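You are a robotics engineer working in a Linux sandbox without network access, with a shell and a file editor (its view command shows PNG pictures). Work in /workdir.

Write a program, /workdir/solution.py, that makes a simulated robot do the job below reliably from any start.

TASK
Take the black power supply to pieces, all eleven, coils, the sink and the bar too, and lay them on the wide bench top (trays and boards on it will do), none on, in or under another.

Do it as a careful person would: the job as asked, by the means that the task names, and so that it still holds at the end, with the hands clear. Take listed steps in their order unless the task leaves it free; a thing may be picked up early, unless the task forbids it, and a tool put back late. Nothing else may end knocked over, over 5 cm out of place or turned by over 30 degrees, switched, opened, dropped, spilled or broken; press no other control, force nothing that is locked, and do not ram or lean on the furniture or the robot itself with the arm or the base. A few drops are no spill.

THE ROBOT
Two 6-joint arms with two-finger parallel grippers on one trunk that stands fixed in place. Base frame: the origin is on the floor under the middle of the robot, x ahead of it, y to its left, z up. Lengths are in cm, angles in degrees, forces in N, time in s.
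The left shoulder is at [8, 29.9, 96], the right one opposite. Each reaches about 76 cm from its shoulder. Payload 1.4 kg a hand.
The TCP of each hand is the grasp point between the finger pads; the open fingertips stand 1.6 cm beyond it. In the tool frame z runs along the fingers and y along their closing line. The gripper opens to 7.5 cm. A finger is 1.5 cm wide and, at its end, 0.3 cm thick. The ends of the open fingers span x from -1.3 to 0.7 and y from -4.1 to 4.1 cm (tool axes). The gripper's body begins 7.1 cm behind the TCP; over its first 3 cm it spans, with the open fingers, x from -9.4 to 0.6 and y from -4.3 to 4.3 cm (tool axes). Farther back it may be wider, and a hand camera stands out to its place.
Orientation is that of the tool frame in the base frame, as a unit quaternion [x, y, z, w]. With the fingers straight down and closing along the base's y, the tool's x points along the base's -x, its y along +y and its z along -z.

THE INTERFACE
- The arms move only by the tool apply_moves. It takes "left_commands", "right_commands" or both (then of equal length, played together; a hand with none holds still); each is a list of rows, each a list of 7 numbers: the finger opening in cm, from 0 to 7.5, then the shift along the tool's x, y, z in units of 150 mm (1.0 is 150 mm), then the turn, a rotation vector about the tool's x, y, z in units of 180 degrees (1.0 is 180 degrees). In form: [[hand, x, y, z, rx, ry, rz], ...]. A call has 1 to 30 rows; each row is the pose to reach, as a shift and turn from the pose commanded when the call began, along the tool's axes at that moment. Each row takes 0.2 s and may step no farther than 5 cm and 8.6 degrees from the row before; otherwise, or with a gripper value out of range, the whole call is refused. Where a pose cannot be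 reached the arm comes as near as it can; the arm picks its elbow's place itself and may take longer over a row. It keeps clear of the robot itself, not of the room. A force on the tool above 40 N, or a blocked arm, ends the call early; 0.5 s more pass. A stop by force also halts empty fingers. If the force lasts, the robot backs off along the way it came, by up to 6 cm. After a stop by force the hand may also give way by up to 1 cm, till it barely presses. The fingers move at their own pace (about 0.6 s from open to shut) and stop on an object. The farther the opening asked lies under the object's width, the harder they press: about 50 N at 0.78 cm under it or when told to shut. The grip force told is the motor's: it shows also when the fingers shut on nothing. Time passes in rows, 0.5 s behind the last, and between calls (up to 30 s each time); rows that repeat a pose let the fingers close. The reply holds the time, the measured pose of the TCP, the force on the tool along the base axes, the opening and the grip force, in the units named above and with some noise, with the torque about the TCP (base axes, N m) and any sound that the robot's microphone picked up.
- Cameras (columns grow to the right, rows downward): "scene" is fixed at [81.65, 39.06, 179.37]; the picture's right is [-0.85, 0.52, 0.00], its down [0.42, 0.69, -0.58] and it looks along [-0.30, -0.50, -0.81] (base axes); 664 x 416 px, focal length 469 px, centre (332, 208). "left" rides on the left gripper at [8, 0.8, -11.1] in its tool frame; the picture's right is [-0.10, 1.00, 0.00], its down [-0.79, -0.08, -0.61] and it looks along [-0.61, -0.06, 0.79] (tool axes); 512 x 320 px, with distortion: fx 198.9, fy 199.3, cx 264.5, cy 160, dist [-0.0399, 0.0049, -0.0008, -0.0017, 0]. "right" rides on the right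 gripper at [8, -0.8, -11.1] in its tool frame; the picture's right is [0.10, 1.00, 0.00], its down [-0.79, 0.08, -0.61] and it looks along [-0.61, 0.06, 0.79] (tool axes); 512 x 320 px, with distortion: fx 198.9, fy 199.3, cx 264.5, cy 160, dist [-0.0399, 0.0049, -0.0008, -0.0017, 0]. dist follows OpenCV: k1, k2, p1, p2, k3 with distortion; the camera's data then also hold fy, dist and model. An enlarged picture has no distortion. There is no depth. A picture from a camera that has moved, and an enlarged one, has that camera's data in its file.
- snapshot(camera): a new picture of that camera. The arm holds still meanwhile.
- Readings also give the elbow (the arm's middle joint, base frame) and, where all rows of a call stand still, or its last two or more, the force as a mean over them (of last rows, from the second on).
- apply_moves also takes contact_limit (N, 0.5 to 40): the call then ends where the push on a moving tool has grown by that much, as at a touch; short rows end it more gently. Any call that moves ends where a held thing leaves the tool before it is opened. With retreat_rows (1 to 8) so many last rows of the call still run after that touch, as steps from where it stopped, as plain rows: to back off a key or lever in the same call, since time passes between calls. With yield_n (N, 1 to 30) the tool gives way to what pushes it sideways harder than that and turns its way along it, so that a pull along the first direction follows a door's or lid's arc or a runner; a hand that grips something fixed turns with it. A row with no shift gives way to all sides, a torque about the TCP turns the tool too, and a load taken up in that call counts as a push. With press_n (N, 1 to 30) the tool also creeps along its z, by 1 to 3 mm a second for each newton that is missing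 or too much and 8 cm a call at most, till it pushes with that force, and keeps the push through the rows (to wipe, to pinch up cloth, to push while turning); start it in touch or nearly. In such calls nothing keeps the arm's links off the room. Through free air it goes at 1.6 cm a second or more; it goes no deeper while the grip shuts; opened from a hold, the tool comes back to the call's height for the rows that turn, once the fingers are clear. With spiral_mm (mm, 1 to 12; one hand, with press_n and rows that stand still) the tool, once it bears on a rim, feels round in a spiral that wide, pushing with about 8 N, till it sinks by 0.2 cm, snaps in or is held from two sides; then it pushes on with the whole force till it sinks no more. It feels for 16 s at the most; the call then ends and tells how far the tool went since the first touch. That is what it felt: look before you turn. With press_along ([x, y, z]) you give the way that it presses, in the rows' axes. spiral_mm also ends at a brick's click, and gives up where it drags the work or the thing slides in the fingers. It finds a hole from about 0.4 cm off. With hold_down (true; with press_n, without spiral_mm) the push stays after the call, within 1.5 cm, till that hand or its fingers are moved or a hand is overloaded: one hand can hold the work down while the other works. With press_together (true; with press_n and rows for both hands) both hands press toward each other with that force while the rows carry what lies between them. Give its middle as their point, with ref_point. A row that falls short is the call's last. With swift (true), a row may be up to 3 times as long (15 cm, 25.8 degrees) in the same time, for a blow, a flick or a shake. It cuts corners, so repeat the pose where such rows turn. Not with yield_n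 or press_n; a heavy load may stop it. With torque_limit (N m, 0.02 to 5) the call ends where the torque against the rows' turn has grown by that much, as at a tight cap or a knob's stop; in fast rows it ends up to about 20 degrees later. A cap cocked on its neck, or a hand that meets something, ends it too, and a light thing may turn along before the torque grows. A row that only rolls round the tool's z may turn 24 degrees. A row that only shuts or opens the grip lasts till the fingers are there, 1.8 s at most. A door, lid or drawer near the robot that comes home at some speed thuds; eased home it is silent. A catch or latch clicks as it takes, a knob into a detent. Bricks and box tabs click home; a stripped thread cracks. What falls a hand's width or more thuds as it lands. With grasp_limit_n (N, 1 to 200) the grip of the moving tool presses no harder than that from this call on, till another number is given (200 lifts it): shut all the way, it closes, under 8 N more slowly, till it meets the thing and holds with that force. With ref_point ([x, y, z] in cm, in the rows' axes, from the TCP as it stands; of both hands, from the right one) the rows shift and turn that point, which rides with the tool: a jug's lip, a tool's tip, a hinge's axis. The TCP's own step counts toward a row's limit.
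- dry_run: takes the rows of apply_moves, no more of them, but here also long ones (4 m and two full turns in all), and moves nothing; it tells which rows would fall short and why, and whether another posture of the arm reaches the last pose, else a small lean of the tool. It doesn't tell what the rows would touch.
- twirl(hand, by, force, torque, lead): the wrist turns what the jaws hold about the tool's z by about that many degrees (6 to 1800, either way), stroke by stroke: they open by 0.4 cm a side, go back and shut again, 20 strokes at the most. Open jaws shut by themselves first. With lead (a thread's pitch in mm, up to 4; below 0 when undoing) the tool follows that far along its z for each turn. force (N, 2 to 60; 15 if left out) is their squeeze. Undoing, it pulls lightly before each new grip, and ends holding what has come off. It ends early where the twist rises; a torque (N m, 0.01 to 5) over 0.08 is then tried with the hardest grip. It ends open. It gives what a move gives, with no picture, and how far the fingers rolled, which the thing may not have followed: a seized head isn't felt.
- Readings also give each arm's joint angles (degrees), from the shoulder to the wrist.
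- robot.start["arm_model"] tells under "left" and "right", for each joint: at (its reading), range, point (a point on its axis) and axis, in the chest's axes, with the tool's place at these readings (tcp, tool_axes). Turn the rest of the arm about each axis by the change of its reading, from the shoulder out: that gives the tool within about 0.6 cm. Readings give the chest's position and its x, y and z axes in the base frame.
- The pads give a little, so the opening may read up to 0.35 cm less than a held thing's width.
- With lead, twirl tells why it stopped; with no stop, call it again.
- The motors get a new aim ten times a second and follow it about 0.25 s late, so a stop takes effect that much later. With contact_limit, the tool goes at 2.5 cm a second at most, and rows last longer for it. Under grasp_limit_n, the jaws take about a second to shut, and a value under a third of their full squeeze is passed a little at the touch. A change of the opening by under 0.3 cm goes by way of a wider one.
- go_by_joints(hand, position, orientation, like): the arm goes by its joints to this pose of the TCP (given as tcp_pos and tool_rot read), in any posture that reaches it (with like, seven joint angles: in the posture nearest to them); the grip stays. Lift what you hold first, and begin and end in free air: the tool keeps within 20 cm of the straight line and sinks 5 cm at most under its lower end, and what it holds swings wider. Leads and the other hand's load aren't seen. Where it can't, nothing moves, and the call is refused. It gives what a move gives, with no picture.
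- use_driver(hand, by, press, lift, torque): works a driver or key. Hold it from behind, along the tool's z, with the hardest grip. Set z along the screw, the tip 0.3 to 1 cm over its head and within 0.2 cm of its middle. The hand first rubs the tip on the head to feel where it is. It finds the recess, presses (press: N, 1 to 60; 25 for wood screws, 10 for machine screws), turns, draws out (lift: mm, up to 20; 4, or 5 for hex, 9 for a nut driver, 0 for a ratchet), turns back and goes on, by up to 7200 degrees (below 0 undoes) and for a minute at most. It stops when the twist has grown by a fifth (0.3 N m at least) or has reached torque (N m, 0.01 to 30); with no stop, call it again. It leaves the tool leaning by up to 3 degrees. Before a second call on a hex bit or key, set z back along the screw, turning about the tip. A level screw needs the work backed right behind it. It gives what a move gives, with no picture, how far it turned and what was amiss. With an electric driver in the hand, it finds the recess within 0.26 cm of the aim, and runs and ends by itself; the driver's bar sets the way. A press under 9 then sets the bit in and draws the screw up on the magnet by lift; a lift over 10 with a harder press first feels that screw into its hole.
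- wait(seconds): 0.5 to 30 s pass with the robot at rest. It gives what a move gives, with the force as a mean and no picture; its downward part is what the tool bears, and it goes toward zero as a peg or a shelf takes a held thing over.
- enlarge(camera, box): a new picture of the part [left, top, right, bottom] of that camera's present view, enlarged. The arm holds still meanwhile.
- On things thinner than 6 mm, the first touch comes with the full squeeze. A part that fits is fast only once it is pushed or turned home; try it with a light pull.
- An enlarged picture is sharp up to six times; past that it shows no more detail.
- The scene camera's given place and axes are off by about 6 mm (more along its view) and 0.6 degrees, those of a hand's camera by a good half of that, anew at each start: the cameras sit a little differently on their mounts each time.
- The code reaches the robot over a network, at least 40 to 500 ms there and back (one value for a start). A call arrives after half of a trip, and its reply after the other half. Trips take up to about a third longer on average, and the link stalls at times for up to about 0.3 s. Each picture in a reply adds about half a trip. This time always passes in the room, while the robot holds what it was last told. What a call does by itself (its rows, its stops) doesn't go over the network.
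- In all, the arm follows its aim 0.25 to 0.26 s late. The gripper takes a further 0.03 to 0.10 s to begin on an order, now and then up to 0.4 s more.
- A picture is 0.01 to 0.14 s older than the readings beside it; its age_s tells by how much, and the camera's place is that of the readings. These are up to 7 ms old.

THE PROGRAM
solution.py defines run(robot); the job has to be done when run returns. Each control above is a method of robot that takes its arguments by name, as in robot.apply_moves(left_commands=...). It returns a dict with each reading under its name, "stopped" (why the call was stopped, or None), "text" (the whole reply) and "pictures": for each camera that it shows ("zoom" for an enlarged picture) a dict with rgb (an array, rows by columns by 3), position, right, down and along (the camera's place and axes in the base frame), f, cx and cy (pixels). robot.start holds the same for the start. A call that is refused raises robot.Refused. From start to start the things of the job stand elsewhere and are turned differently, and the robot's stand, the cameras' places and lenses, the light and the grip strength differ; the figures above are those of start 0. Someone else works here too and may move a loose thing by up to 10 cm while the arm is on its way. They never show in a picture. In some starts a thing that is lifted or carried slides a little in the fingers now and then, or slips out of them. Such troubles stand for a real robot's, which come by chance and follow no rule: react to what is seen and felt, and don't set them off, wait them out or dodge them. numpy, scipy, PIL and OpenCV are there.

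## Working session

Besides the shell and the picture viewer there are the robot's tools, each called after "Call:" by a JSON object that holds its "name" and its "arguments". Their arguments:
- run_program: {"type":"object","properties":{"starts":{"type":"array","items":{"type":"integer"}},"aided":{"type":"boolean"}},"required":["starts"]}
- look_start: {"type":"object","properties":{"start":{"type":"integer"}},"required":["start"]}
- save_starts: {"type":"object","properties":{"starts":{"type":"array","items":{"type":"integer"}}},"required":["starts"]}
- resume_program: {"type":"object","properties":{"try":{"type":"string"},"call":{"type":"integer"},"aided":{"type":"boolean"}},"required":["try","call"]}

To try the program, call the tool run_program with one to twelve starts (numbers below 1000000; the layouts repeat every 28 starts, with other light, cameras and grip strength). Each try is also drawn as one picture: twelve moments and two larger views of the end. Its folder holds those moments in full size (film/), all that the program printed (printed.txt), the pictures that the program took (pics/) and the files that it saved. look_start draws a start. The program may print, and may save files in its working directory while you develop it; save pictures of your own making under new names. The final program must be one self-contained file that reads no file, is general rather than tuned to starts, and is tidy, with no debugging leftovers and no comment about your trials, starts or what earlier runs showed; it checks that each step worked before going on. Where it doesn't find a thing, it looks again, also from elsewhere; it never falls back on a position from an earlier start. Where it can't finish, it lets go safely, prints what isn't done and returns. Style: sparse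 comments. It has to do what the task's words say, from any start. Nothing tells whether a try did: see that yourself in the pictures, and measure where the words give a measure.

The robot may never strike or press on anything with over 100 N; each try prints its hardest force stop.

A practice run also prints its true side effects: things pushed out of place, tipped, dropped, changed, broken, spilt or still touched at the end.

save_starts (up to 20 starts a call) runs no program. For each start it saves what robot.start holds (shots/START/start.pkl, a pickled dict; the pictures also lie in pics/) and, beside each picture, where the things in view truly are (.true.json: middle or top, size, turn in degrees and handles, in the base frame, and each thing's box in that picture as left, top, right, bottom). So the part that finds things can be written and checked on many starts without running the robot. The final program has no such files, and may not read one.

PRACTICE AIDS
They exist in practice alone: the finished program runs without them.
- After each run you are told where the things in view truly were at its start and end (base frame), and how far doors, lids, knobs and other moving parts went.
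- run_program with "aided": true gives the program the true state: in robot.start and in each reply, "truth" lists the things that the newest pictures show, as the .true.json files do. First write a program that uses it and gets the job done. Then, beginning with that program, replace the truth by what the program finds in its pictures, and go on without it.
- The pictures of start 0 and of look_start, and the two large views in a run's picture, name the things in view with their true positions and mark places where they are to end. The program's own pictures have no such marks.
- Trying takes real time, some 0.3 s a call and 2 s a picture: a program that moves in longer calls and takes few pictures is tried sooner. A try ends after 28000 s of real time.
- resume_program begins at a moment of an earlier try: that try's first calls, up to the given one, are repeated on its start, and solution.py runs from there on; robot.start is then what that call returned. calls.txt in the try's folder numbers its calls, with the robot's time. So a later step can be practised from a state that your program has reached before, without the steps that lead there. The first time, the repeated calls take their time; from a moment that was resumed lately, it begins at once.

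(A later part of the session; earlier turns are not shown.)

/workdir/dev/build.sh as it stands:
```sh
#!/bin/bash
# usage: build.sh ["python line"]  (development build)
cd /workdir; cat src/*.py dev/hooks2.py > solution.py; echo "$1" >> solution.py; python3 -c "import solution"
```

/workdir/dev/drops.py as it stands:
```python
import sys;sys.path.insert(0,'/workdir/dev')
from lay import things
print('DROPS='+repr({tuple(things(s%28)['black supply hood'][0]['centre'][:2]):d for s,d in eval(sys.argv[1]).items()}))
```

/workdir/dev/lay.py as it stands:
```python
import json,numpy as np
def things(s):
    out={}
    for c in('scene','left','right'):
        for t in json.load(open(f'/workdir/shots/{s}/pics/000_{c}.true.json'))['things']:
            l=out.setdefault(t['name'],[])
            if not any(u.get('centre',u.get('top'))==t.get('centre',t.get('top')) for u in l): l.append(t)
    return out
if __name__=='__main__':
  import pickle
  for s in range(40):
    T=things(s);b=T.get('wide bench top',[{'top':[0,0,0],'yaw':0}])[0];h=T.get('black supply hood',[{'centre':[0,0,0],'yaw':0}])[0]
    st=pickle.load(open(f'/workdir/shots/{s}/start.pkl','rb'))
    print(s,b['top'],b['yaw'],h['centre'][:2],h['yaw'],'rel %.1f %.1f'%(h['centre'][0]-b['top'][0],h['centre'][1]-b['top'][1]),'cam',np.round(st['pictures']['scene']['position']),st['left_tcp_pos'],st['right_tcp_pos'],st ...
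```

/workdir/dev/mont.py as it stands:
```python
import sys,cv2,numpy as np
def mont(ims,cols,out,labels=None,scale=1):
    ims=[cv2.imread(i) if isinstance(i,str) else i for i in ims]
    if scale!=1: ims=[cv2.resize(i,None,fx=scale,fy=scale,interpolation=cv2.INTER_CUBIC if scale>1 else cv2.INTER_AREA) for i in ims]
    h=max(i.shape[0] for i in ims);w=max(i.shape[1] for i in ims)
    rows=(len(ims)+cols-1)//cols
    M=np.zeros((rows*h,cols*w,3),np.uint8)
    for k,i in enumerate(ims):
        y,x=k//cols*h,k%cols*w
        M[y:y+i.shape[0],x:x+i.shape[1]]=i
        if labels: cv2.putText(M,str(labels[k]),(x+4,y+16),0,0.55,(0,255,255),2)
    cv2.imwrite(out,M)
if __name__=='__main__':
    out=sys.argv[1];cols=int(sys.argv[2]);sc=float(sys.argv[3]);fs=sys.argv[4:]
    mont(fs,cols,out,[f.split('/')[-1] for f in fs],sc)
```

```bash
cd /workdir && cat dev/hooks2.py; cat dev/last.py; cat dev/ends.py; cat dev/tale.sh; ls runs | tail -5
```

```text
# ---- development hooks ----
import pickle, traceback, time
T0=time.time();LIMIT=2400
np.set_printoptions(precision=2, suppress=True, linewidth=220)
LOG = []; SPY = [None]
def note(*a): print('[%d %.0f]' % (SPY[0].n, SPY[0].t), *a, *(['wall %d'%(time.time()-T0)] if a[0] in('=====','end') else []))
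def keep(a, pic, tag, **kw):
    LOG.append(dict(side=a.name, tag=tag, pic=pic, x=a.belief.x.copy(), P=a.belief.P.copy(), tip=a.tip_seen.copy(), cam=a.camera_pose(pic), n=SPY[0].n, truth=SPY[0].last, **kw))
class Spy:
    def __init__(self, robot):
        self.r=robot;self.start=robot.start;self.Refused=robot.Refused;self.n=0;self.t=0;self.last=robot.start.get('truth')
    def __getattr__(self, k):
        f=getattr(self.r,k)
        def g(**kw):
            self.n+=1
            if time.time()-T0>LIMIT: note('TROUBLE time');raise KeyboardInterrupt
            r=f(**kw);self.t=r.get('time',self.t);self.last=r.get('truth')
            if k not in('enlarge','snapshot'):
                for l in r['text'].split('\n'):
                    if l and not l.startswith(('left_', 'right_', 'time', 'chest', 'left joints', 'right joints','stops so far')): note('>>', l[:200])
            return r
        return g
_run=run;_step=Job.step;_back=Job.back_off
def snap(job,name):
    st={k:v for k,v in job.__dict__.items() if k not in('left','right')}
    st['past']=[((c.pic,c.R,c.c),b) for c,b in job.past]
    arms={a.name:{k:v for k,v in a.__dict__.items() if k not in('robot','belief','reply','other')} for a in(job.left,job.right)}
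    pickle.dump((st['belief'].__dict__,st['bench'].__dict__,{k:v for k,v in st.items() if k not in('belief','bench')},arms),open('state_%d.pkl'%SPY[0].n,'wb'))
def step(self):
    name='prepare' if self.work_pose is None else 'recover' if self.astray else (self.todo or ['review'])[0]
    note('=====',name,self.belief.x[42:],list(self.astray) or '');snap(self,name)
    if name==STOP or STOP=='main' and name!='recover' and SPY[0].n>1 and not DR: raise KeyboardInterrupt
    try: _step(self)
    except Trouble as e:
        note('TROUBLE',e,[f.name+':%d'%f.lineno for f in traceback.extract_tb(e.__traceback__)[1:]],'w',self.left.width,self.right.width);snap(self,name)
        if HALT and any(h in str(e) for h in HALT): raise KeyboardInterrupt
        raise
    except Exception: note('Error',traceback.format_exc()[-700:]);raise
Job.step=step
STOP=None;HALT=();RESUME=None
_init=Job.__init__
def init(self,robot):
    if RESUME: robot.start=robot.wait(seconds=.5)
    _init(self,robot)
    if RESUME:
        import glob,os
        f=RESUME
        if isinstance(f,list):
            import re
            miss=lambda f:abs(robot.start['time']-float(re.search(r'\[%s (\d+)\] ====='%re.search(r'(\d+).pkl',f[0])[1],open(os.path.dirname(f[0])+'/printed.txt').read())[1]))
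            f,d=min(f,key=miss);DR.update(d);note('RESUME',f,d)
        b,be,st,arms=pickle.load(open(f,'rb'));st['missing']=dict(st['missing']);st.pop('tried',0)
        self.belief.__dict__.update(b);self.bench.__dict__.update(be);self.__dict__.update(st);self.past=[(Camera(*c),b) for c,b in st.get('past',[])]
        for a in(self.left,self.right): a.__dict__.update(arms[a.name])
Job.__init__=init
def run(robot):
    global T0;T0=time.time();SPY[0]=robot=Spy(robot)
    try: _run(robot)
    except KeyboardInterrupt: pass
    except Exception: print('Error',traceback.format_exc()[-900:])
    finally: pickle.dump(LOG, open('log.pkl', 'wb'))
    note('end');print(' '*2100)
WATCH=None
_play=Arm.play
def play(self,ps,Rs,opening=None,**o):
    if not(WATCH and self.opening==0 and opening is None and self.width>.1): return _play(self,ps,Rs,opening,**o)
    for i in range(0,len(ps),5):
        s=_play(self,ps[i:i+5],Rs[i:i+5],None,**o);r=self.reply;T=self.robot.snapshot(camera=self.name).get('truth');T=T.get('things',[]) if isinstance(T,dict) else T
        p,R=self.pose()
        note('w',self.width,p,[(np.array(t['centre'])-p,t['yaw'],t['tilt']) for t in T if WATCH in t['name']])
        if s: return s
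Arm.play=play
DROPS={};DR={};JOB=[None]
_play2=Arm.play
def play2(self,ps,Rs,opening=None,**o):
    name=self.load
    if not(name in DR and self.opening==0 and opening is None and self.width>.1): return _play2(self,ps,Rs,opening,**o)
    L=np.cumsum(norm(np.diff(np.vstack([self.cmd[0],ps]),axis=0)))
    if L[-1]<DR[name]: DR[name]-=L[-1];return _play2(self,ps,Rs,opening,**o)
    k=int(np.argmax(L>=DR.pop(name)))+1
    _play2(self,ps[:k],Rs[:k],None,**o);note('DROP',name,self.pose()[0]);self.grip(self.width+1.3,3);self.grip(0)
    _play2(self,self.cmd[0]+np.outer([.5,1,1.5,2],UP),np.array([self.cmd[1]]*4),None,contact_limit=.5)
    return 'the held thing left the tool'
Arm.play=play2
_init2=Job.__init__
def init2(self,robot):
    T=robot.start.get('truth');T=T.get('things',[]) if isinstance(T,dict) else T or []
    _init2(self,robot);JOB[0]=self
    for t in T:
        if t['name']=='black supply hood': DR.update(DROPS.get(tuple(t['centre'][:2]),{}))
    DR.update(DROPS.get('all',{}))
Job.__init__=init2
_put=Job.put_off
def put(self,name):
    note('TROUBLE put off',name)
    if 'put off' in HALT: raise KeyboardInterrupt
    _put(self,name)
Job.put_off=put

# emulated mover: DR['move']=(A,B,feel): the record of A is shifted; B (or None) is steered on to the true A
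_rank=Job.rank_spots;_lay=Job.lay;_appr=Arm.approach;ON=[None]
def lay(self,arm,p,R,load,*a):
    m=DR.get('move')
    if m and m[0] in self.bench.laid and arm.load==(m[1] or arm.load) and not self.astray and not(m[0]=='coils' and arm.load=='second coil'):
        del DR['move'];b=self.bench;real=b.laid[m[0]];room=b.room(self.known());d=norm((b.cells-real.mean(0))[...,:2])
        k=np.unravel_index(np.argmax(np.minimum(room,3)*((d>6)&(d<10))-.01*d),d.shape);by=(b.cells[k]-real.mean(0))*[1,1,0]
        b.laid[m[0]]=real+by;note('MOVE',m,real.mean(0),'record at',real.mean(0)+by)
        if m[1]:
            ON[0]=real.mean(0)+[-1.5,0,0];b.bare|=b.once_bare&(d<6)
            if not m[2]: self.astray[arm.load]=p
    return _lay(self,arm,p,R,load,*a)
def rank(self,arm,p,R,load,w,known,gap,near=False):
    o=_rank(self,arm,p,R,load,w,known,gap,near)
    if ON[0] is not None and (not near or arm.load=='board') and o:
        far=lambda v:norm((v[1]+v[0]@(load.mean(0)-p)-ON[0])[:2]);o.sort(key=far);note('steered',far(o[0]));ON[0]=None
    return o
Job.lay=lay;Job.rank_spots=rank
import sys,glob,json,cv2,numpy as np
sys.path.insert(0,'/workdir/dev')
from mont import mont
ims=[];names=[]
for d in sorted(glob.glob(f'/workdir/runs/{sys.argv[1]}*')):
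    F=sorted(glob.glob(d+'/pics/*zoom.json'),key=lambda f:int(f.split('/')[-1].split('_')[0]))
    W=[f for f in F if json.load(open(f))['f']<200 and json.load(open(f))['position'][2]>110 and json.load(open(f))['position'][1]>20]
    a=cv2.imread(W[-1][:-4]+'png')[:190,60:470]
    ims.append(cv2.resize(a,None,fx=1.5,fy=1.5,interpolation=cv2.INTER_CUBIC));names.append(d[-3:])
mont(ims,3,'/workdir/viz/a.png',names,1)
import sys,pickle,glob,numpy as np
N=['black supply chassis','black supply hood','brass hood screw','dusty supply fan','leaved steel bar','comb heat sink','taped choke coil','leaved steel core','supply circuit board']
for d in sorted(glob.glob(f'/workdir/runs/{sys.argv[1]}*')):
    L=pickle.load(open(d+'/log.pkl','rb'));last={}
    for e in L:
        T=e['truth'];T=T.get('things',[]) if isinstance(T,dict) else T or []
        for n in N:
            l=[t for t in T if t['name']==n]
            if len(l)==(2 if 'screw' in n or 'coil' in n else 1): last[n]=(e['n'],l)
    print(d[-8:],'last call',L[-1]['n'],[(n.split()[-1],k,t['centre'],t['tilt'],t['foot_top_z'][0]) for n,(k,l) in last.items() for t in l if abs(t['foot_top_z'][0]-76)>.15 or min(t['tilt']%90,-t['tilt']%90)>2],[n for n in N if n not in last])
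#!/bin/bash
for s in "$@"; do echo == $s; grep -E "TROUBLE|DROP|seek|pick |push|pressed again|stopped.*(40 N|left the)|renewed True|snap" /workdir/runs/$s/printed.txt | sed -E "s/\['step.*//; s/ along .*//; s/; the commanded.*//; s/ \[[^]]*\]$//; s/^\[([0-9]+) [0-9]+\]/\1/; s/seek ([a-z ]+) (left|right) \[[^]]*\]/seek/" | cut -c1-85 | tr -s ' ' | tr '\n' '|'; echo; done
054_start416
054_start417
054_start418
054_start419
054_start420
```

```bash
cd /workdir && echo "{421:{'move':('bar','second coil',True)},422:{'move':('bar','second coil',False)},423:{'move':('bar','core',True)},424:{'move':('near screw',None,True)},425:{'move':('sink',None,True)},426:{'move':('second coil',None,True)},427:{'move':('bar','board',True)},428:{},429:{'coils':14},430:{'move':('far screw','fan',True)}}" > dev/d.txt; dev/build.sh "LIMIT=1500;$(python3 dev/drops.py "$(cat dev/d.txt)")"; tail -1 solution.py
```

```text
LIMIT=1500;DROPS={(43.9, 5.4): {'move': ('bar', 'second coil', True)}, (45.1, 5.7): {'move': ('bar', 'second coil', False)}, (44.4, -4.1): {'move': ('bar', 'core', True)}, (34.6, 15.9): {'move': ('near screw', None, True)}, (40.2, 12.9): {'move': ('sink', None, True)}, (47.5, 5.8): {'move': ('second coil', None, True)}, (40.8, 10.0): {'move': ('bar', 'board', True)}, (50.9, 13.9): {}, (52.4, 22.4): {'coils': 14}, (39.7, 1.1): {'move': ('far screw', 'fan', True)}}
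```

Call:
{"name": "run_program", "arguments": {"starts": [421,422,423,424,425,426,427,428,429,430], "aided": true}}

```text
start 421: the program ran to its end; ended at 709 s after 410 calls; force stops 0; side effects: none; picture: runs/055_start421/film.png
truly, at the start (base frame, cm): wide bench top top [45.0, -7.0, 76.0], turned -90.0 degrees; black supply chassis middle [43.9, 5.4, 80.1], turned -91.0 degrees; dusty supply fan middle [38.5, 8.5, 80.2], turned -91.0 degrees; black supply hood middle [43.9, 5.4, 81.4], turned -91.0 degrees; brass hood screw middle [50.2, 10.2, 84.9], turned -91.0 degrees; brass hood screw middle [37.6, 0.6, 84.9], turned -91.0 degrees; thumb screw middle [59.2, 10.0, 84.9], turned -90.0 degrees; dust brush middle [55.0, 28.0, 76.8], turned -86.0 degrees; pliers middle [60.4, -17.8, 76.8], turned -15.0 degrees; choke core middle [55.6, -29.7, 77.8], turned -125.0 degrees; sponge middle [64.0, 17.0, 77.6]; supply hood middle [65.0, 5.0, 80.4], turned -90.0 degrees; copper coil middle [55.2, -31.0, 77.8], turned -125.0 degrees; copper coil middle [56.6, -28.9, 77.8], turned -125.0 degrees; dead supply board middle [64.5, 5.0, 79.2], turned -90.0 degrees; sleeved loom middle [63.9, 29.6, 76.8]
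truly, at the end (base frame, cm): wide bench top top [45.0, -7.0, 76.0], turned -90.0 degrees; black supply chassis middle [40.1, 2.7, 80.1], turned -99.0 degrees; supply circuit board middle [37.1, 19.4, 77.9], turned -40.0 degrees; dusty supply fan middle [44.7, 47.2, 80.0], turned -19.0 degrees; taped choke coil middle [47.9, 34.7, 77.8], turned -100.0 degrees; black supply hood middle [38.8, -55.4, 81.1], turned 180.0 degrees; brass hood screw middle [42.2, 51.9, 77.1], turned 0.0 degrees; brass hood screw middle [37.0, 51.3, 77.1], turned -179.0 degrees; copper coil middle [55.2, -31.0, 77.8], turned -125.0 degrees; choke core middle [56.5, -39.2, 77.8], turned -70.0 degrees; copper coil middle [56.5, -37.9, 77.8], turned -70.0 degrees; choke core middle [55.6, -29.7, 77.8], turned -125.0 degrees; copper coil middle [57.3, -40.2, 77.8], turned -70.0 degrees; scrap scale tare button middle [55.4, 46.0, 77.9], slid to -0.0 (shut 0.0, open 0.2); copper coil middle [56.6, -28.9, 77.8], turned -125.0 degrees; dust brush middle [55.0, 28.0, 76.8], turned -86.0 degrees
truly, parts that move: scrap scale tare button slides from 0 (shut) to 2 (open) mm: -0 at the start, -0 to -0 on the way, -0 at the end; supply fan wheel turns from 0 (shut) to 360 (open) degrees: 0 at the start, 0 to 0 on the way, 0 at the end; supply rocker switch turns from -11 (shut) to 11 (open) degrees: -11 at the start, -11 to -11 on the way, -11 at the end
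23 76.97] [-0.16 -0.18  0.97]
[393 682] ===== review [  40.69    1.85 -100.06]  wall 1262
[396 686] sight l score 0.64 share 0.83 surprise 1.7 [-0.03  0.09  0.11]
[399 691] register fan 1.63 [ 0.   -0.15  0.  ]
[402 696] register hood 1.26 [-0.45  0.    0.  ]
[405 701] register near screw 0.90 [-0.3  -1.05  0.  ]
[408 705] register far screw 0.94 [-0.15 -1.5   0.  ]
Done.
[410 709] end wall 1306

start 422: the program ran to its end; ended at 872 s after 479 calls; force stops 0; side effects: none; picture: runs/055_start422/film.png
truly, at the start (base frame, cm): wide bench top top [50.0, -2.0, 76.0], turned -90.0 degrees; black supply chassis middle [45.1, 5.7, 80.1], turned -43.0 degrees; dusty supply fan middle [39.2, 3.7, 80.2], turned -43.0 degrees; black supply hood middle [45.1, 5.7, 81.4], turned -43.0 degrees; brass hood screw middle [45.7, 13.6, 84.9], turned -43.0 degrees; brass hood screw middle [44.6, -2.2, 84.9], turned -43.0 degrees; scrap scale tare button middle [60.4, 51.0, 77.9], slid to -0.0 (shut 0.0, open 0.2); choke core middle [60.6, -24.7, 77.8], turned -125.0 degrees; copper coil middle [60.2, -26.0, 77.8], turned -125.0 degrees; copper coil middle [61.6, -23.9, 77.8], turned -125.0 degrees; pliers middle [65.4, -12.8, 76.8], turned -15.0 degrees
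truly, at the end (base frame, cm): wide bench top top [50.0, -2.0, 76.0], turned -90.0 degrees; black supply chassis middle [41.8, 2.5, 80.1], turned -97.0 degrees; supply circuit board middle [43.8, 2.3, 78.7], turned -97.0 degrees; comb heat sink middle [37.7, 52.3, 78.4], turned 13.0 degrees; dusty supply fan middle [52.9, 47.7, 80.0], turned -37.0 degrees; leaved steel core middle [47.9, 44.2, 78.5], turned -37.0 degrees; taped choke coil middle [42.7, 47.9, 77.8], turned -37.0 degrees; taped choke coil middle [49.6, 56.9, 78.4], turned 73.0 degrees; leaved steel bar middle [49.8, 57.2, 76.6], turned -17.0 degrees; black supply hood middle [41.2, -55.6, 81.1], turned -178.0 degrees; brass hood screw middle [45.7, 52.6, 77.1], turned 84.0 degrees; brass hood screw middle [41.6, 55.9, 77.1], turned -166.0 degrees; thumb screw middle [64.2, 15.0, 84.9], turned -90.0 degrees; supply hood middle [70.0, 10.0, 80.4], turned -90.0 degrees; pliers middle [65.4, -12.8, 76.8], turned -15.0 degrees; dead supply board middle [69.5, 10.0, 79.2], turned -90.0 degrees
truly, parts that move: scrap scale tare button slides from 0 (shut) to 2 (open) mm: -0 at the start, -0 to -0 on the way, -0 at the end; supply fan wheel turns from 0 (shut) to 360 (open) degrees: 0 at the start, 0 to 0 on the way, 0 at the end; supply rocker switch turns from -11 (shut) to 11 (open) degrees: -11 at the start, -11 to -11 on the way, -11 at the end
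23402465 [  2.    0.  -14.8] 3.56
[468 845] >> heard: pop
[468 845] pull 0.8694662300092801 4.340826106786196 [-0.8  0.9 -2.1] 3.56
[469 847] lay core [47.   44.   80.42] turn [ 0. -0. 60.]
[471 856] down [ 0.15  0.2  -0.01] [ 0.5 -0.4 -1.9] 3.56
[475 860] register core 0.71 [-0.15  0.    0.  ]
[475 860] ===== board [ 41.94   1.75 -97.59]  wall 1490
[480 872] TROUBLE time
[480 872] end wall 1501

start 423: the program ran to its end; ended at 774 s after 452 calls; force stops 0; side effects: none; picture: runs/055_start423/film.png
truly, at the start (base frame, cm): black supply chassis middle [44.4, -4.1, 80.1], turned -34.0 degrees; dusty supply fan middle [38.9, -7.0, 80.2], turned -34.0 degrees; black supply hood middle [44.4, -4.1, 81.4], turned -34.0 degrees; brass hood screw middle [43.7, 3.9, 84.9], turned -34.0 degrees; brass hood screw middle [45.1, -12.0, 84.9], turned -34.0 degrees; thumb screw middle [64.2, 10.0, 84.9], turned -90.0 degrees; choke core middle [60.6, -29.7, 77.8], turned -125.0 degrees; copper coil middle [60.2, -31.0, 77.8], turned -125.0 degrees; copper coil middle [61.6, -28.9, 77.8], turned -125.0 degrees
truly, at the end (base frame, cm): wide bench top top [50.0, -7.0, 76.0], turned -90.0 degrees; black supply chassis middle [40.7, -1.0, 80.1], turned -97.0 degrees; supply circuit board middle [48.9, 15.7, 77.9], turned -67.0 degrees; comb heat sink middle [54.3, 44.4, 78.4], turned 2.0 degrees; dusty supply fan middle [40.8, 12.8, 80.0], turned -79.0 degrees; taped choke coil middle [39.7, 44.3, 77.8], turned -17.0 degrees; taped choke coil middle [52.2, 36.1, 77.8], turned -28.0 degrees; leaved steel bar middle [47.4, 43.4, 76.6], turned -28.0 degrees; black supply hood middle [42.1, -54.3, 81.1], turned -178.0 degrees; brass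 hood screw middle [43.4, 48.1, 77.1], turned 3.0 degrees; brass hood screw middle [49.2, 48.0, 77.1], turned -177.0 degrees; copper coil middle [60.2, -31.0, 77.8], turned -125.0 degrees; scrap scale tare button middle [60.4, 46.0, 77.9], slid to -0.0 (shut 0.0, open 0.2); choke core middle [61.5, -39.2, 77.8], turned -70.0 degrees; choke core middle [60.6, -29.7, 77.8], turned -125.0 degrees; copper coil middle [61.5, -37.9, 77.8], turned -70.0 degrees
truly, parts that move: scrap scale tare button slides from 0 (shut) to 2 (open) mm: -0 at the start, -0 to -0 on the way, -0 at the end; supply fan wheel turns from 0 (shut) to 360 (open) degrees: 0 at the start, 0 to 0 on the way, 0 at the end; supply rocker switch turns from -11 (shut) to 11 (open) degrees: -11 at the start, -11 to -11 on the way, -11 at the end
 4 2.15 [47.43 43.92 76.82] [-0.03 -0.2  -0.98]
[435 748] ===== review [ 40.86  -1.12 -97.35]  wall 1317
[438 752] sight l score 0.60 share 0.81 surprise 1.5 [-0.03  0.08  0.09]
[441 755] register fan 1.70 [0. 0. 0.]
[444 761] register hood 1.16 [-0.3  -0.15  0.  ]
[447 766] register near screw 1.10 [ 0.3 -0.6  0. ]
[450 770] register far screw 0.89 [ 0.3 -0.6  0. ]
Done.
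[452 774] end wall 1355

start 424: the program ran to its end; ended at 830 s after 426 calls; force stops 0; side effects: none; picture: runs/055_start424/film.png
truly, at the start (base frame, cm): wide bench top top [45.0, -12.0, 76.0], turned -90.0 degrees; black supply chassis middle [34.6, 15.9, 80.1], turned -77.0 degrees; dusty supply fan middle [28.6, 17.6, 80.2], turned -77.0 degrees; black supply hood middle [34.6, 15.9, 81.4], turned -77.0 degrees; brass hood screw middle [39.5, 22.2, 84.9], turned -77.0 degrees; brass hood screw middle [29.7, 9.7, 84.9], turned -77.0 degrees; dust brush middle [55.0, 23.0, 76.8], turned -86.0 degrees; thumb screw middle [59.2, 5.0, 84.9], turned -90.0 degrees; scrap scale tare button middle [55.4, 41.0, 77.9], slid to -0.0 (shut 0.0, open 0.2); mended supply connector middle [62.5, 31.0, 76.5], turned 0.0 degrees; start bridge middle [62.5, 33.0, 76.5], turned 0.0 degrees; sleeved loom middle [63.9, 24.6, 76.8]; supply rocker switch middle [67.4, 21.6, 80.6], turned to -11.0 degrees (shut -11.0, open 11.0); supply hood middle [65.0, 0.0, 80.4], turned -90.0 degrees; sponge middle [64.4, 12.9, 77.6]; supply fan wheel middle [69.3, 28.9, 80.3], turned to 0.0 degrees (shut 0.0, open 360.0)
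truly, at the end (base frame, cm): wide bench top top [45.0, -12.0, 76.0], turned -90.0 degrees; black supply chassis middle [42.7, 3.5, 80.1], turned -97.0 degrees; supply circuit board middle [30.9, 19.9, 77.9], turned -89.0 degrees; dusty supply fan middle [32.3, 48.3, 80.0], turned 0.0 degrees; leaved steel core middle [33.8, 37.4, 78.5], turned -40.0 degrees; taped choke coil middle [28.3, 41.3, 77.8], turned -10.0 degrees; taped choke coil middle [42.0, 35.8, 77.8], turned -30.0 degrees; black supply hood middle [35.6, -54.8, 81.1], turned -180.0 degrees; brass hood screw middle [43.4, 48.5, 77.1], turned -8.0 degrees; brass hood screw middle [38.0, 47.7, 77.1], turned -178.0 degrees; scrap scale middle [64.0, 46.5, 76.9], turned -90.0 degrees; start bridge middle [62.5, 33.0, 76.5], turned 0.0 degrees; mended supply connector middle [62.5, 31.0, 76.5], turned 0.0 degrees; dust brush middle [55.0, 23.0, 76.8], turned -86.0 degrees; supply fan wheel middle [69.3, 28.9, 80.3], turned to 0.0 degrees (shut 0.0, open 360.0); sleeved loom middle [63.9, 24.6, 76.8]
truly, parts that move: scrap scale tare button slides from 0 (shut) to 2 (open) mm: -0 at the start, -0 to -0 on the way, -0 at the end; supply rocker switch turns from -11 (shut) to 11 (open) degrees: -11 at the start, -11 to -11 on the way, -11 at the end; supply fan wheel turns from 0 (shut) to 360 (open) degrees: 0 at the start, 0 to 0 on the way, 0 at the end
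.23 79.62] [-0.06  0.01 -1.  ]
[414 798] seek near screw left [32.  44.5 79. ] 13 1.00 [37.33 48.88 76.86] [0.01 0.01 1.  ]
[420 812] seek near screw left [37.33 48.88 76.86] 4 0.82 [36.98 48.45 76.85] [-0.03  0.01  1.  ]
[421 819] ===== review [ 41.46   3.16 -97.06]  wall 1490
[424 824] sight l score 0.58 share 0.61 surprise 6.0 [-0.18  0.18  0.09]
[427 830] TROUBLE time
[427 830] end wall 1501

start 425: the program ran to its end; ended at 744 s after 431 calls; force stops 0; side effects: none; picture: runs/055_start425/film.png
truly, at the start (base frame, cm): wide bench top top [50.0, -12.0, 76.0], turned -90.0 degrees; black supply chassis middle [40.2, 12.9, 80.1], turned -94.0 degrees; dusty supply fan middle [34.9, 16.3, 80.2], turned -94.0 degrees; black supply hood middle [40.2, 12.9, 81.4], turned -94.0 degrees; brass hood screw middle [46.7, 17.4, 84.9], turned -94.0 degrees; brass hood screw middle [33.6, 8.4, 84.9], turned -94.0 degrees; dust brush middle [60.0, 23.0, 76.8], turned -86.0 degrees; thumb screw middle [64.2, 5.0, 84.9], turned -90.0 degrees
truly, at the end (base frame, cm): wide bench top top [50.0, -12.0, 76.0], turned -90.0 degrees; black supply chassis middle [41.2, 3.9, 80.1], turned -98.0 degrees; supply circuit board middle [40.0, 20.0, 77.9], turned -39.0 degrees; dusty supply fan middle [48.8, 42.4, 80.0], turned -31.0 degrees; black supply hood middle [42.0, -56.6, 81.1], turned 179.0 degrees; brass hood screw middle [48.5, 47.8, 77.1], turned -10.0 degrees; brass hood screw middle [42.5, 47.8, 77.1], turned 180.0 degrees; copper coil middle [60.2, -36.0, 77.8], turned -125.0 degrees; choke core middle [60.5, -34.7, 77.8], turned -125.0 degrees; scrap scale tare button middle [60.4, 41.0, 77.9], slid to -0.0 (shut 0.0, open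 0.2); choke core middle [61.5, -44.2, 77.8], turned -70.0 degrees; copper coil middle [61.5, -42.9, 77.8], turned -70.0 degrees; copper coil middle [61.6, -33.9, 77.8], turned -125.0 degrees; copper coil middle [62.3, -45.2, 77.8], turned -70.0 degrees; dust brush middle [60.0, 23.0, 76.8], turned -86.0 degrees; steel yoke middle [64.4, -43.1, 77.8], turned -70.0 degrees
truly, parts that move: scrap scale tare button slides from 0 (shut) to 2 (open) mm: -0 at the start, -0 to -0 on the way, -0 at the end; supply rocker switch turns from -11 (shut) to 11 (open) degrees: -11 at the start, -11 to -11 on the way, -11 at the end; supply fan wheel turns from 0 (shut) to 360 (open) degrees: 0 at the start, 0 to 0 on the way, 0 at the end
 ===== review [ 41.02   3.46 -97.78]  wall 1270
[414 716] sight l score 0.60 share 0.74 surprise 5.4 [-0.16  0.13  0.04]
[417 722] register bar 2.21 [-0.3  0.   0. ]
[420 726] register fan 1.60 [ 0.6  -0.15  0.  ]
[423 731] register hood 1.27 [0.   0.15 0.  ]
[426 736] register near screw 0.73 [-0.45  0.15  0.  ]
[429 739] register far screw 1.03 [-0.3  -0.15  0.  ]
Done.
[431 744] end wall 1320

start 426: the program ran to its end; ended at 764 s after 412 calls; force stops 0; side effects: none; picture: runs/055_start426/film.png
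truly, at the start (base frame, cm): wide bench top top [50.0, -7.0, 76.0], turned -90.0 degrees; black supply chassis middle [47.5, 5.8, 80.1], turned -73.0 degrees; supply circuit board middle [49.4, 6.4, 78.7], turned -73.0 degrees; dusty supply fan middle [41.4, 7.0, 80.2], turned -73.0 degrees; black supply hood middle [47.5, 5.8, 81.4], turned -73.0 degrees; brass hood screw middle [52.0, 12.4, 84.9], turned -73.0 degrees; brass hood screw middle [43.1, -0.8, 84.9], turned -73.0 degrees; thumb screw middle [64.2, 10.0, 84.9], turned -90.0 degrees; dust brush middle [60.0, 28.0, 76.8], turned -86.0 degrees; choke core middle [60.6, -29.7, 77.8], turned -125.0 degrees; pliers middle [65.4, -17.8, 76.8], turned -15.0 degrees; copper coil middle [60.2, -31.0, 77.8], turned -125.0 degrees; copper coil middle [61.6, -28.9, 77.8], turned -125.0 degrees; steel yoke middle [63.1, -31.5, 77.8], turned -125.0 degrees; supply hood middle [70.0, 5.0, 80.4], turned -90.0 degrees; sponge middle [69.0, 17.0, 77.6]
truly, at the end (base frame, cm): wide bench top top [50.0, -7.0, 76.0], turned -90.0 degrees; black supply chassis middle [42.7, 3.7, 80.1], turned -95.0 degrees; supply circuit board middle [41.8, 20.8, 77.9], turned -47.0 degrees; comb heat sink middle [52.1, 53.5, 78.4], turned -107.0 degrees; dusty supply fan middle [40.0, 49.5, 80.0], turned -27.0 degrees; leaved steel core middle [52.8, 38.8, 78.5], turned -127.0 degrees; leaved steel bar middle [50.0, 43.8, 76.6], turned -26.0 degrees; black supply hood middle [42.3, -56.5, 81.1], turned -177.0 degrees; brass hood screw middle [45.0, 53.1, 77.1], turned 4.0 degrees; brass hood screw middle [48.4, 50.3, 77.1], turned -177.0 degrees; copper coil middle [60.2, -31.0, 77.8], turned -125.0 degrees; scrap scale tare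 button middle [60.4, 46.0, 77.9], slid to -0.0 (shut 0.0, open 0.2); choke core middle [61.5, -39.2, 77.8], turned -70.0 degrees; choke core middle [60.6, -29.7, 77.8], turned -125.0 degrees; copper coil middle [61.5, -37.9, 77.8], turned -70.0 degrees; dust brush middle [60.0, 28.0, 76.8], turned -86.0 degrees
truly, parts that move: scrap scale tare button slides from 0 (shut) to 2 (open) mm: -0 at the start, -0 to -0 on the way, -0 at the end; supply fan wheel turns from 0 (shut) to 360 (open) degrees: 0 at the start, 0 to 0 on the way, 0 at the end; supply rocker switch turns from -11 (shut) to 11 (open) degrees: -11 at the start, -11 to -11 on the way, -11 at the end
392 730] sight l score 0.60 share 0.80 surprise 1.0 [-0.07  0.07  0.06]
[395 736] register sink 1.51 [-0.15  0.3   0.  ]
[398 740] register bar 1.67 [ 0.   -0.15  0.  ]
[401 744] register fan 1.62 [-0.3   0.15  0.  ]
[404 749] register hood 1.28 [0.3  0.15 0.  ]
[407 755] register near screw 1.15 [-0.45  0.75  0.  ]
[410 759] register far screw 1.13 [-0.3  0.3  0. ]
Done.
[412 763] end wall 1342

start 427: the program ran to its end; ended at 847 s after 454 calls; force stops 0; side effects: none; picture: runs/055_start427/film.png
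truly, at the start (base frame, cm): wide bench top top [45.0, 3.0, 76.0], turned -90.0 degrees; black supply chassis middle [40.8, 10.0, 80.1], turned -77.0 degrees; dusty supply fan middle [34.8, 11.7, 80.2], turned -77.0 degrees; black supply hood middle [40.8, 10.0, 81.4], turned -77.0 degrees; brass hood screw middle [45.7, 16.3, 84.9], turned -77.0 degrees; brass hood screw middle [35.9, 3.8, 84.9], turned -77.0 degrees; thumb screw middle [59.2, 20.0, 84.9], turned -90.0 degrees; dust brush middle [55.0, 38.0, 76.8], turned -86.0 degrees; choke core middle [55.6, -19.7, 77.8], turned -125.0 degrees; copper coil middle [55.2, -21.0, 77.8], turned -125.0 degrees; copper coil middle [56.6, -18.9, 77.8], turned -125.0 degrees; pliers middle [60.4, -7.8, 76.8], turned -15.0 degrees; supply hood middle [65.0, 15.0, 80.4], turned -90.0 degrees; sponge middle [64.0, 27.0, 77.6]; copper coil middle [56.5, -27.9, 77.8], turned -70.0 degrees; dead supply board middle [64.5, 15.0, 79.2], turned -90.0 degrees
truly, at the end (base frame, cm): wide bench top top [45.0, 3.0, 76.0], turned -90.0 degrees; black supply chassis middle [41.2, 5.5, 80.1], turned -99.0 degrees; supply circuit board middle [38.3, 39.1, 77.9], turned -20.0 degrees; dusty supply fan middle [34.1, 61.6, 80.0], turned 0.0 degrees; taped choke coil middle [42.0, 45.1, 77.8], turned -20.0 degrees; leaved steel bar middle [44.1, 51.9, 76.6], turned -30.0 degrees; black supply hood middle [39.8, -49.1, 81.1], turned -171.0 degrees; brass hood screw middle [41.9, 57.2, 77.1], turned 139.0 degrees; brass hood screw middle [36.8, 54.7, 77.1], turned -171.0 degrees; dust brush middle [55.0, 38.0, 76.8], turned -86.0 degrees; choke core middle [56.5, -29.2, 77.8], turned -70.0 degrees; copper coil middle [56.5, -27.9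, 77.8], turned -70.0 degrees; copper coil middle [57.3, -30.2, 77.8], turned -70.0 degrees; copper coil middle [55.2, -21.0, 77.8], turned -125.0 degrees; hard disk middle [60.0, -40.5, 77.3], turned -84.0 degrees; thumb screw middle [59.2, 20.0, 84.9], turned -90.0 degrees
truly, parts that move: scrap scale tare button slides from 0 (shut) to 2 (open) mm: -0 at the start, -0 to -0 on the way, -0 at the end; supply rocker switch turns from -11 (shut) to 11 (open) degrees: -11 at the start, -11 to -11 on the way, -11 at the end; supply fan wheel turns from 0 (shut) to 360 (open) degrees: 0 at the start, 0 to 0 on the way, 0 at the end
44.24 52.13 76.87] [0.01 0.17 0.99]
[437 817] ===== review [ 40.58   4.9  -99.36]  wall 1415
[440 821] sight l score 0.59 share 0.72 surprise 6.9 [-0.27  0.23  0.04]
[443 828] register fan 1.76 [0.   0.15 0.  ]
[446 833] register hood 1.39 [-0.15 -0.3   0.  ]
[449 838] register near screw 0.68 [-0.15 -0.3   0.  ]
[452 842] register far screw 1.05 [ 0.3  -0.75  0.  ]
Done.
[454 847] end wall 1449

start 428: the program ran to its end; ended at 814 s after 424 calls; force stops 0; side effects: none; picture: runs/055_start428/film.png
truly, at the start (base frame, cm): wide bench top top [60.0, -2.0, 76.0], turned -90.0 degrees; black supply chassis middle [50.9, 13.9, 80.1], turned -40.0 degrees; dusty supply fan middle [45.0, 11.6, 80.2], turned -40.0 degrees; black supply hood middle [50.9, 13.9, 81.4], turned -40.0 degrees; brass hood screw middle [51.0, 21.8, 84.9], turned -40.0 degrees; brass hood screw middle [50.7, 5.9, 84.9], turned -40.0 degrees
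truly, at the end (base frame, cm): wide bench top top [60.0, -2.0, 76.0], turned -90.0 degrees; black supply chassis middle [47.7, 3.6, 80.1], turned -98.0 degrees; supply circuit board middle [48.4, 17.5, 77.9], turned 171.0 degrees; dusty supply fan middle [54.1, 49.5, 80.0], turned -29.0 degrees; leaved steel core middle [42.1, 52.8, 78.5], turned -90.0 degrees; taped choke coil middle [46.2, 47.6, 77.8], turned -29.0 degrees; leaved steel bar middle [45.2, 57.9, 76.6], turned -10.0 degrees; black supply hood middle [51.4, -52.5, 81.1], turned 180.0 degrees; brass hood screw middle [51.6, 57.0, 77.1], turned 48.0 degrees; brass hood screw middle [47.4, 53.7, 77.1], turned -180.0 degrees; dust brush middle [70.0, 33.0, 76.8], turned -86.0 degrees; start bridge middle [77.5, 43.0, 76.5], turned 0.0 degrees; mended supply connector middle [77.5, 41.0, 76.5], turned 0.0 degrees; scrap scale middle [79.0, 56.5, 76.9], turned -90.0 degrees; sleeved loom middle [78.9, 34.5, 76.8]; supply fan wheel middle [84.3, 38.9, 80.3], turned to 0.0 degrees (shut 0.0, open 360.0)
truly, parts that move: supply rocker switch turns from -11 (shut) to 11 (open) degrees: -11 at the start, -11 to -11 on the way, -11 at the end; supply fan wheel turns from 0 (shut) to 360 (open) degrees: 0 at the start, 0 to 0 on the way, 0 at the end; scrap scale tare button slides from 0 (shut) to 2 (open) mm: -0 at the start, -0 to -0 on the way, -0 at the end
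-0.04] [ 2.2 -0.2  1. ] 3.53
[411 790] register board 2.76 [-0.45  0.45  0.  ]
[411 790] ===== review [ 47.03   3.97 -99.06]  wall 1473
[414 795] sight l score 0.59 share 0.86 surprise 1.8 [-0.22  0.34  0.05]
[417 799] register board 2.70 [0.  0.3 0. ]
[420 806] register core 0.67 [-0.15  0.15  0.  ]
[423 811] register coils 1.26 [ 0.   -0.15  0.  ]
[425 814] TROUBLE time
[425 814] end wall 1500

start 429: the program ran to its end; ended at 903 s after 423 calls; force stops 0; side effects: st board is still touched; st core is still touched; picture: runs/055_start429/film.png
truly, at the start (base frame, cm): wide bench top top [60.0, -2.0, 76.0], turned -90.0 degrees; black supply chassis middle [52.4, 22.4, 80.1], turned -116.0 degrees; dusty supply fan middle [48.8, 27.5, 80.2], turned -116.0 degrees; black supply hood middle [52.4, 22.4, 81.4], turned -116.0 degrees; brass hood screw middle [60.2, 24.1, 84.9], turned -116.0 degrees; brass hood screw middle [44.7, 20.7, 84.9], turned -116.0 degrees
truly, at the end (base frame, cm): wide bench top top [60.0, -2.0, 76.0], turned -90.0 degrees; black supply chassis middle [47.0, 4.3, 80.1], turned -100.0 degrees; supply circuit board middle [49.0, 3.9, 78.7], turned -100.0 degrees; comb heat sink middle [51.9, 58.8, 78.4], turned -70.0 degrees; dusty supply fan middle [55.1, 51.4, 80.0], turned -30.0 degrees; leaved steel core middle [43.1, 0.3, 88.3], turned -101.0 degrees; taped choke coil middle [47.9, 47.9, 77.8], turned -44.0 degrees; taped choke coil middle [54.8, 44.8, 77.8], turned -42.0 degrees; black supply hood middle [51.3, -48.3, 81.1], turned 179.0 degrees; brass hood screw middle [46.2, 57.9, 77.1], turned 1.0 degrees; brass hood screw middle [47.8, 53.8, 77.1], turned 178.0 degrees; pliers middle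 [75.4, -12.8, 76.8], turned -15.0 degrees; choke core middle [70.6, -24.7, 77.8], turned -125.0 degrees; copper coil middle [71.6, -23.9, 77.8], turned -125.0 degrees; copper coil middle [70.2, -26.0, 77.8], turned -125.0 degrees; thumb screw middle [74.2, 15.0, 84.9], turned -90.0 degrees
truly, parts that move: scrap scale tare button slides from 0 (shut) to 2 (open) mm: -0 at the start, -0 to -0 on the way, -0 at the end; supply rocker switch turns from -11 (shut) to 11 (open) degrees: -11 at the start, -11 to -11 on the way, -11 at the end; supply fan wheel turns from 0 (shut) to 360 (open) degrees: 0 at the start, 0 to 0 on the way, 0 at the end
2360968480240757 [  0.5   0.6 -11.1] 3.59
[420 897] pull 3.3647851963468725 0.623441842545688 [  0.5   1.6 -11.5] 3.59
[421 899] pull 4.3034786231932145 0.8820377945822173 [  2.6  -1.2 -13.6] 3.59
[422 901] >> heard: pop
[422 901] pull 0.9023153089445941 5.49449894642251 [-1.8  1.3 -2.6] 3.59
[423 903] lay core [59.   42.   80.41] turn [ 0. -0. 10.]
[424 903] TROUBLE time
[424 903] end wall 1500

start 430: the program ran to its end; ended at 675 s after 408 calls; force stops 0; side effects: none; picture: runs/055_start430/film.png
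truly, at the start (base frame, cm): wide bench top top [50.0, 3.0, 76.0], turned -90.0 degrees; black supply chassis middle [39.7, 1.1, 80.1], turned -64.0 degrees; supply circuit board middle [41.5, 1.9, 78.7], turned -64.0 degrees; dusty supply fan middle [33.4, 1.4, 80.2], turned -64.0 degrees; black supply hood middle [39.7, 1.1, 81.4], turned -64.0 degrees; brass hood screw middle [43.1, 8.3, 84.9], turned -64.0 degrees; brass hood screw middle [36.3, -6.1, 84.9], turned -64.0 degrees; choke core middle [60.6, -19.7, 77.8], turned -125.0 degrees; copper coil middle [60.2, -21.0, 77.8], turned -125.0 degrees; copper coil middle [61.6, -18.9, 77.8], turned -125.0 degrees; steel yoke middle [63.1, -21.5, 77.8], turned -125.0 degrees; copper coil middle [61.5, -27.9, 77.8], turned -70.0 degrees; choke core middle [61.5, -29.2, 77.8], turned -70.0 degrees; pliers middle [65.4, -7.8, 76.8], turned -15.0 degrees; copper coil middle [62.3, -30.2, 77.8], turned -70.0 degrees; thumb screw middle [64.2, 20.0, 84.9], turned -90.0 degrees
truly, at the end (base frame, cm): wide bench top top [50.0, 3.0, 76.0], turned -90.0 degrees; black supply chassis middle [40.5, 2.8, 80.1], turned -97.0 degrees; supply circuit board middle [39.4, 20.1, 77.9], turned -58.0 degrees; dusty supply fan middle [50.4, 46.7, 80.0], turned -28.0 degrees; leaved steel core middle [50.3, 39.9, 78.5], turned -28.0 degrees; black supply hood middle [44.4, -47.2, 81.1], turned -159.0 degrees; brass hood screw middle [47.6, 54.3, 76.6], turned -56.0 degrees; brass hood screw middle [43.5, 57.6, 77.1], turned -169.0 degrees; dust brush middle [60.0, 38.0, 76.8], turned -86.0 degrees; choke core middle [61.5, -29.2, 77.8], turned -70.0 degrees; copper coil middle [61.5, -27.9, 77.8], turned -70.0 degrees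; copper coil middle [62.3, -30.2, 77.8], turned -70.0 degrees; copper coil middle [60.2, -21.0, 77.8], turned -125.0 degrees; choke core middle [60.6, -19.7, 77.8], turned -125.0 degrees; thumb screw middle [64.2, 20.0, 84.9], turned -90.0 degrees; hard disk middle [65.0, -40.5, 77.3], turned -84.0 degrees
truly, parts that move: scrap scale tare button slides from 0 (shut) to 2 (open) mm: -0 at the start, -0 to -0 on the way, -0 at the end; supply fan wheel turns from 0 (shut) to 360 (open) degrees: 0 at the start, 0 to 0 on the way, 0 at the end; supply rocker switch turns from -11 (shut) to 11 (open) degrees: -11 at the start, -11 to -11 on the way, -11 at the end
5  0.  ]
[389 645] register fan 1.69 [0. 0. 0.]
[392 650] register hood 1.44 [-0.15 -0.15  0.  ]
[395 655] register near screw 1.04 [ 0.15 -0.3   0.  ]
[398 658] register far screw -0.71 [-1.2 -1.5  0. ]
[398 658] ===== recover [ 40.93   2.36 -97.37] ['far screw'] wall 1237
[405 668] seek far screw left [53.  52.5 77.1] 4 1.00 [48.8  54.5  76.92] [-0.03  0.02  1.  ]
Done.
[408 675] end wall 1264
```

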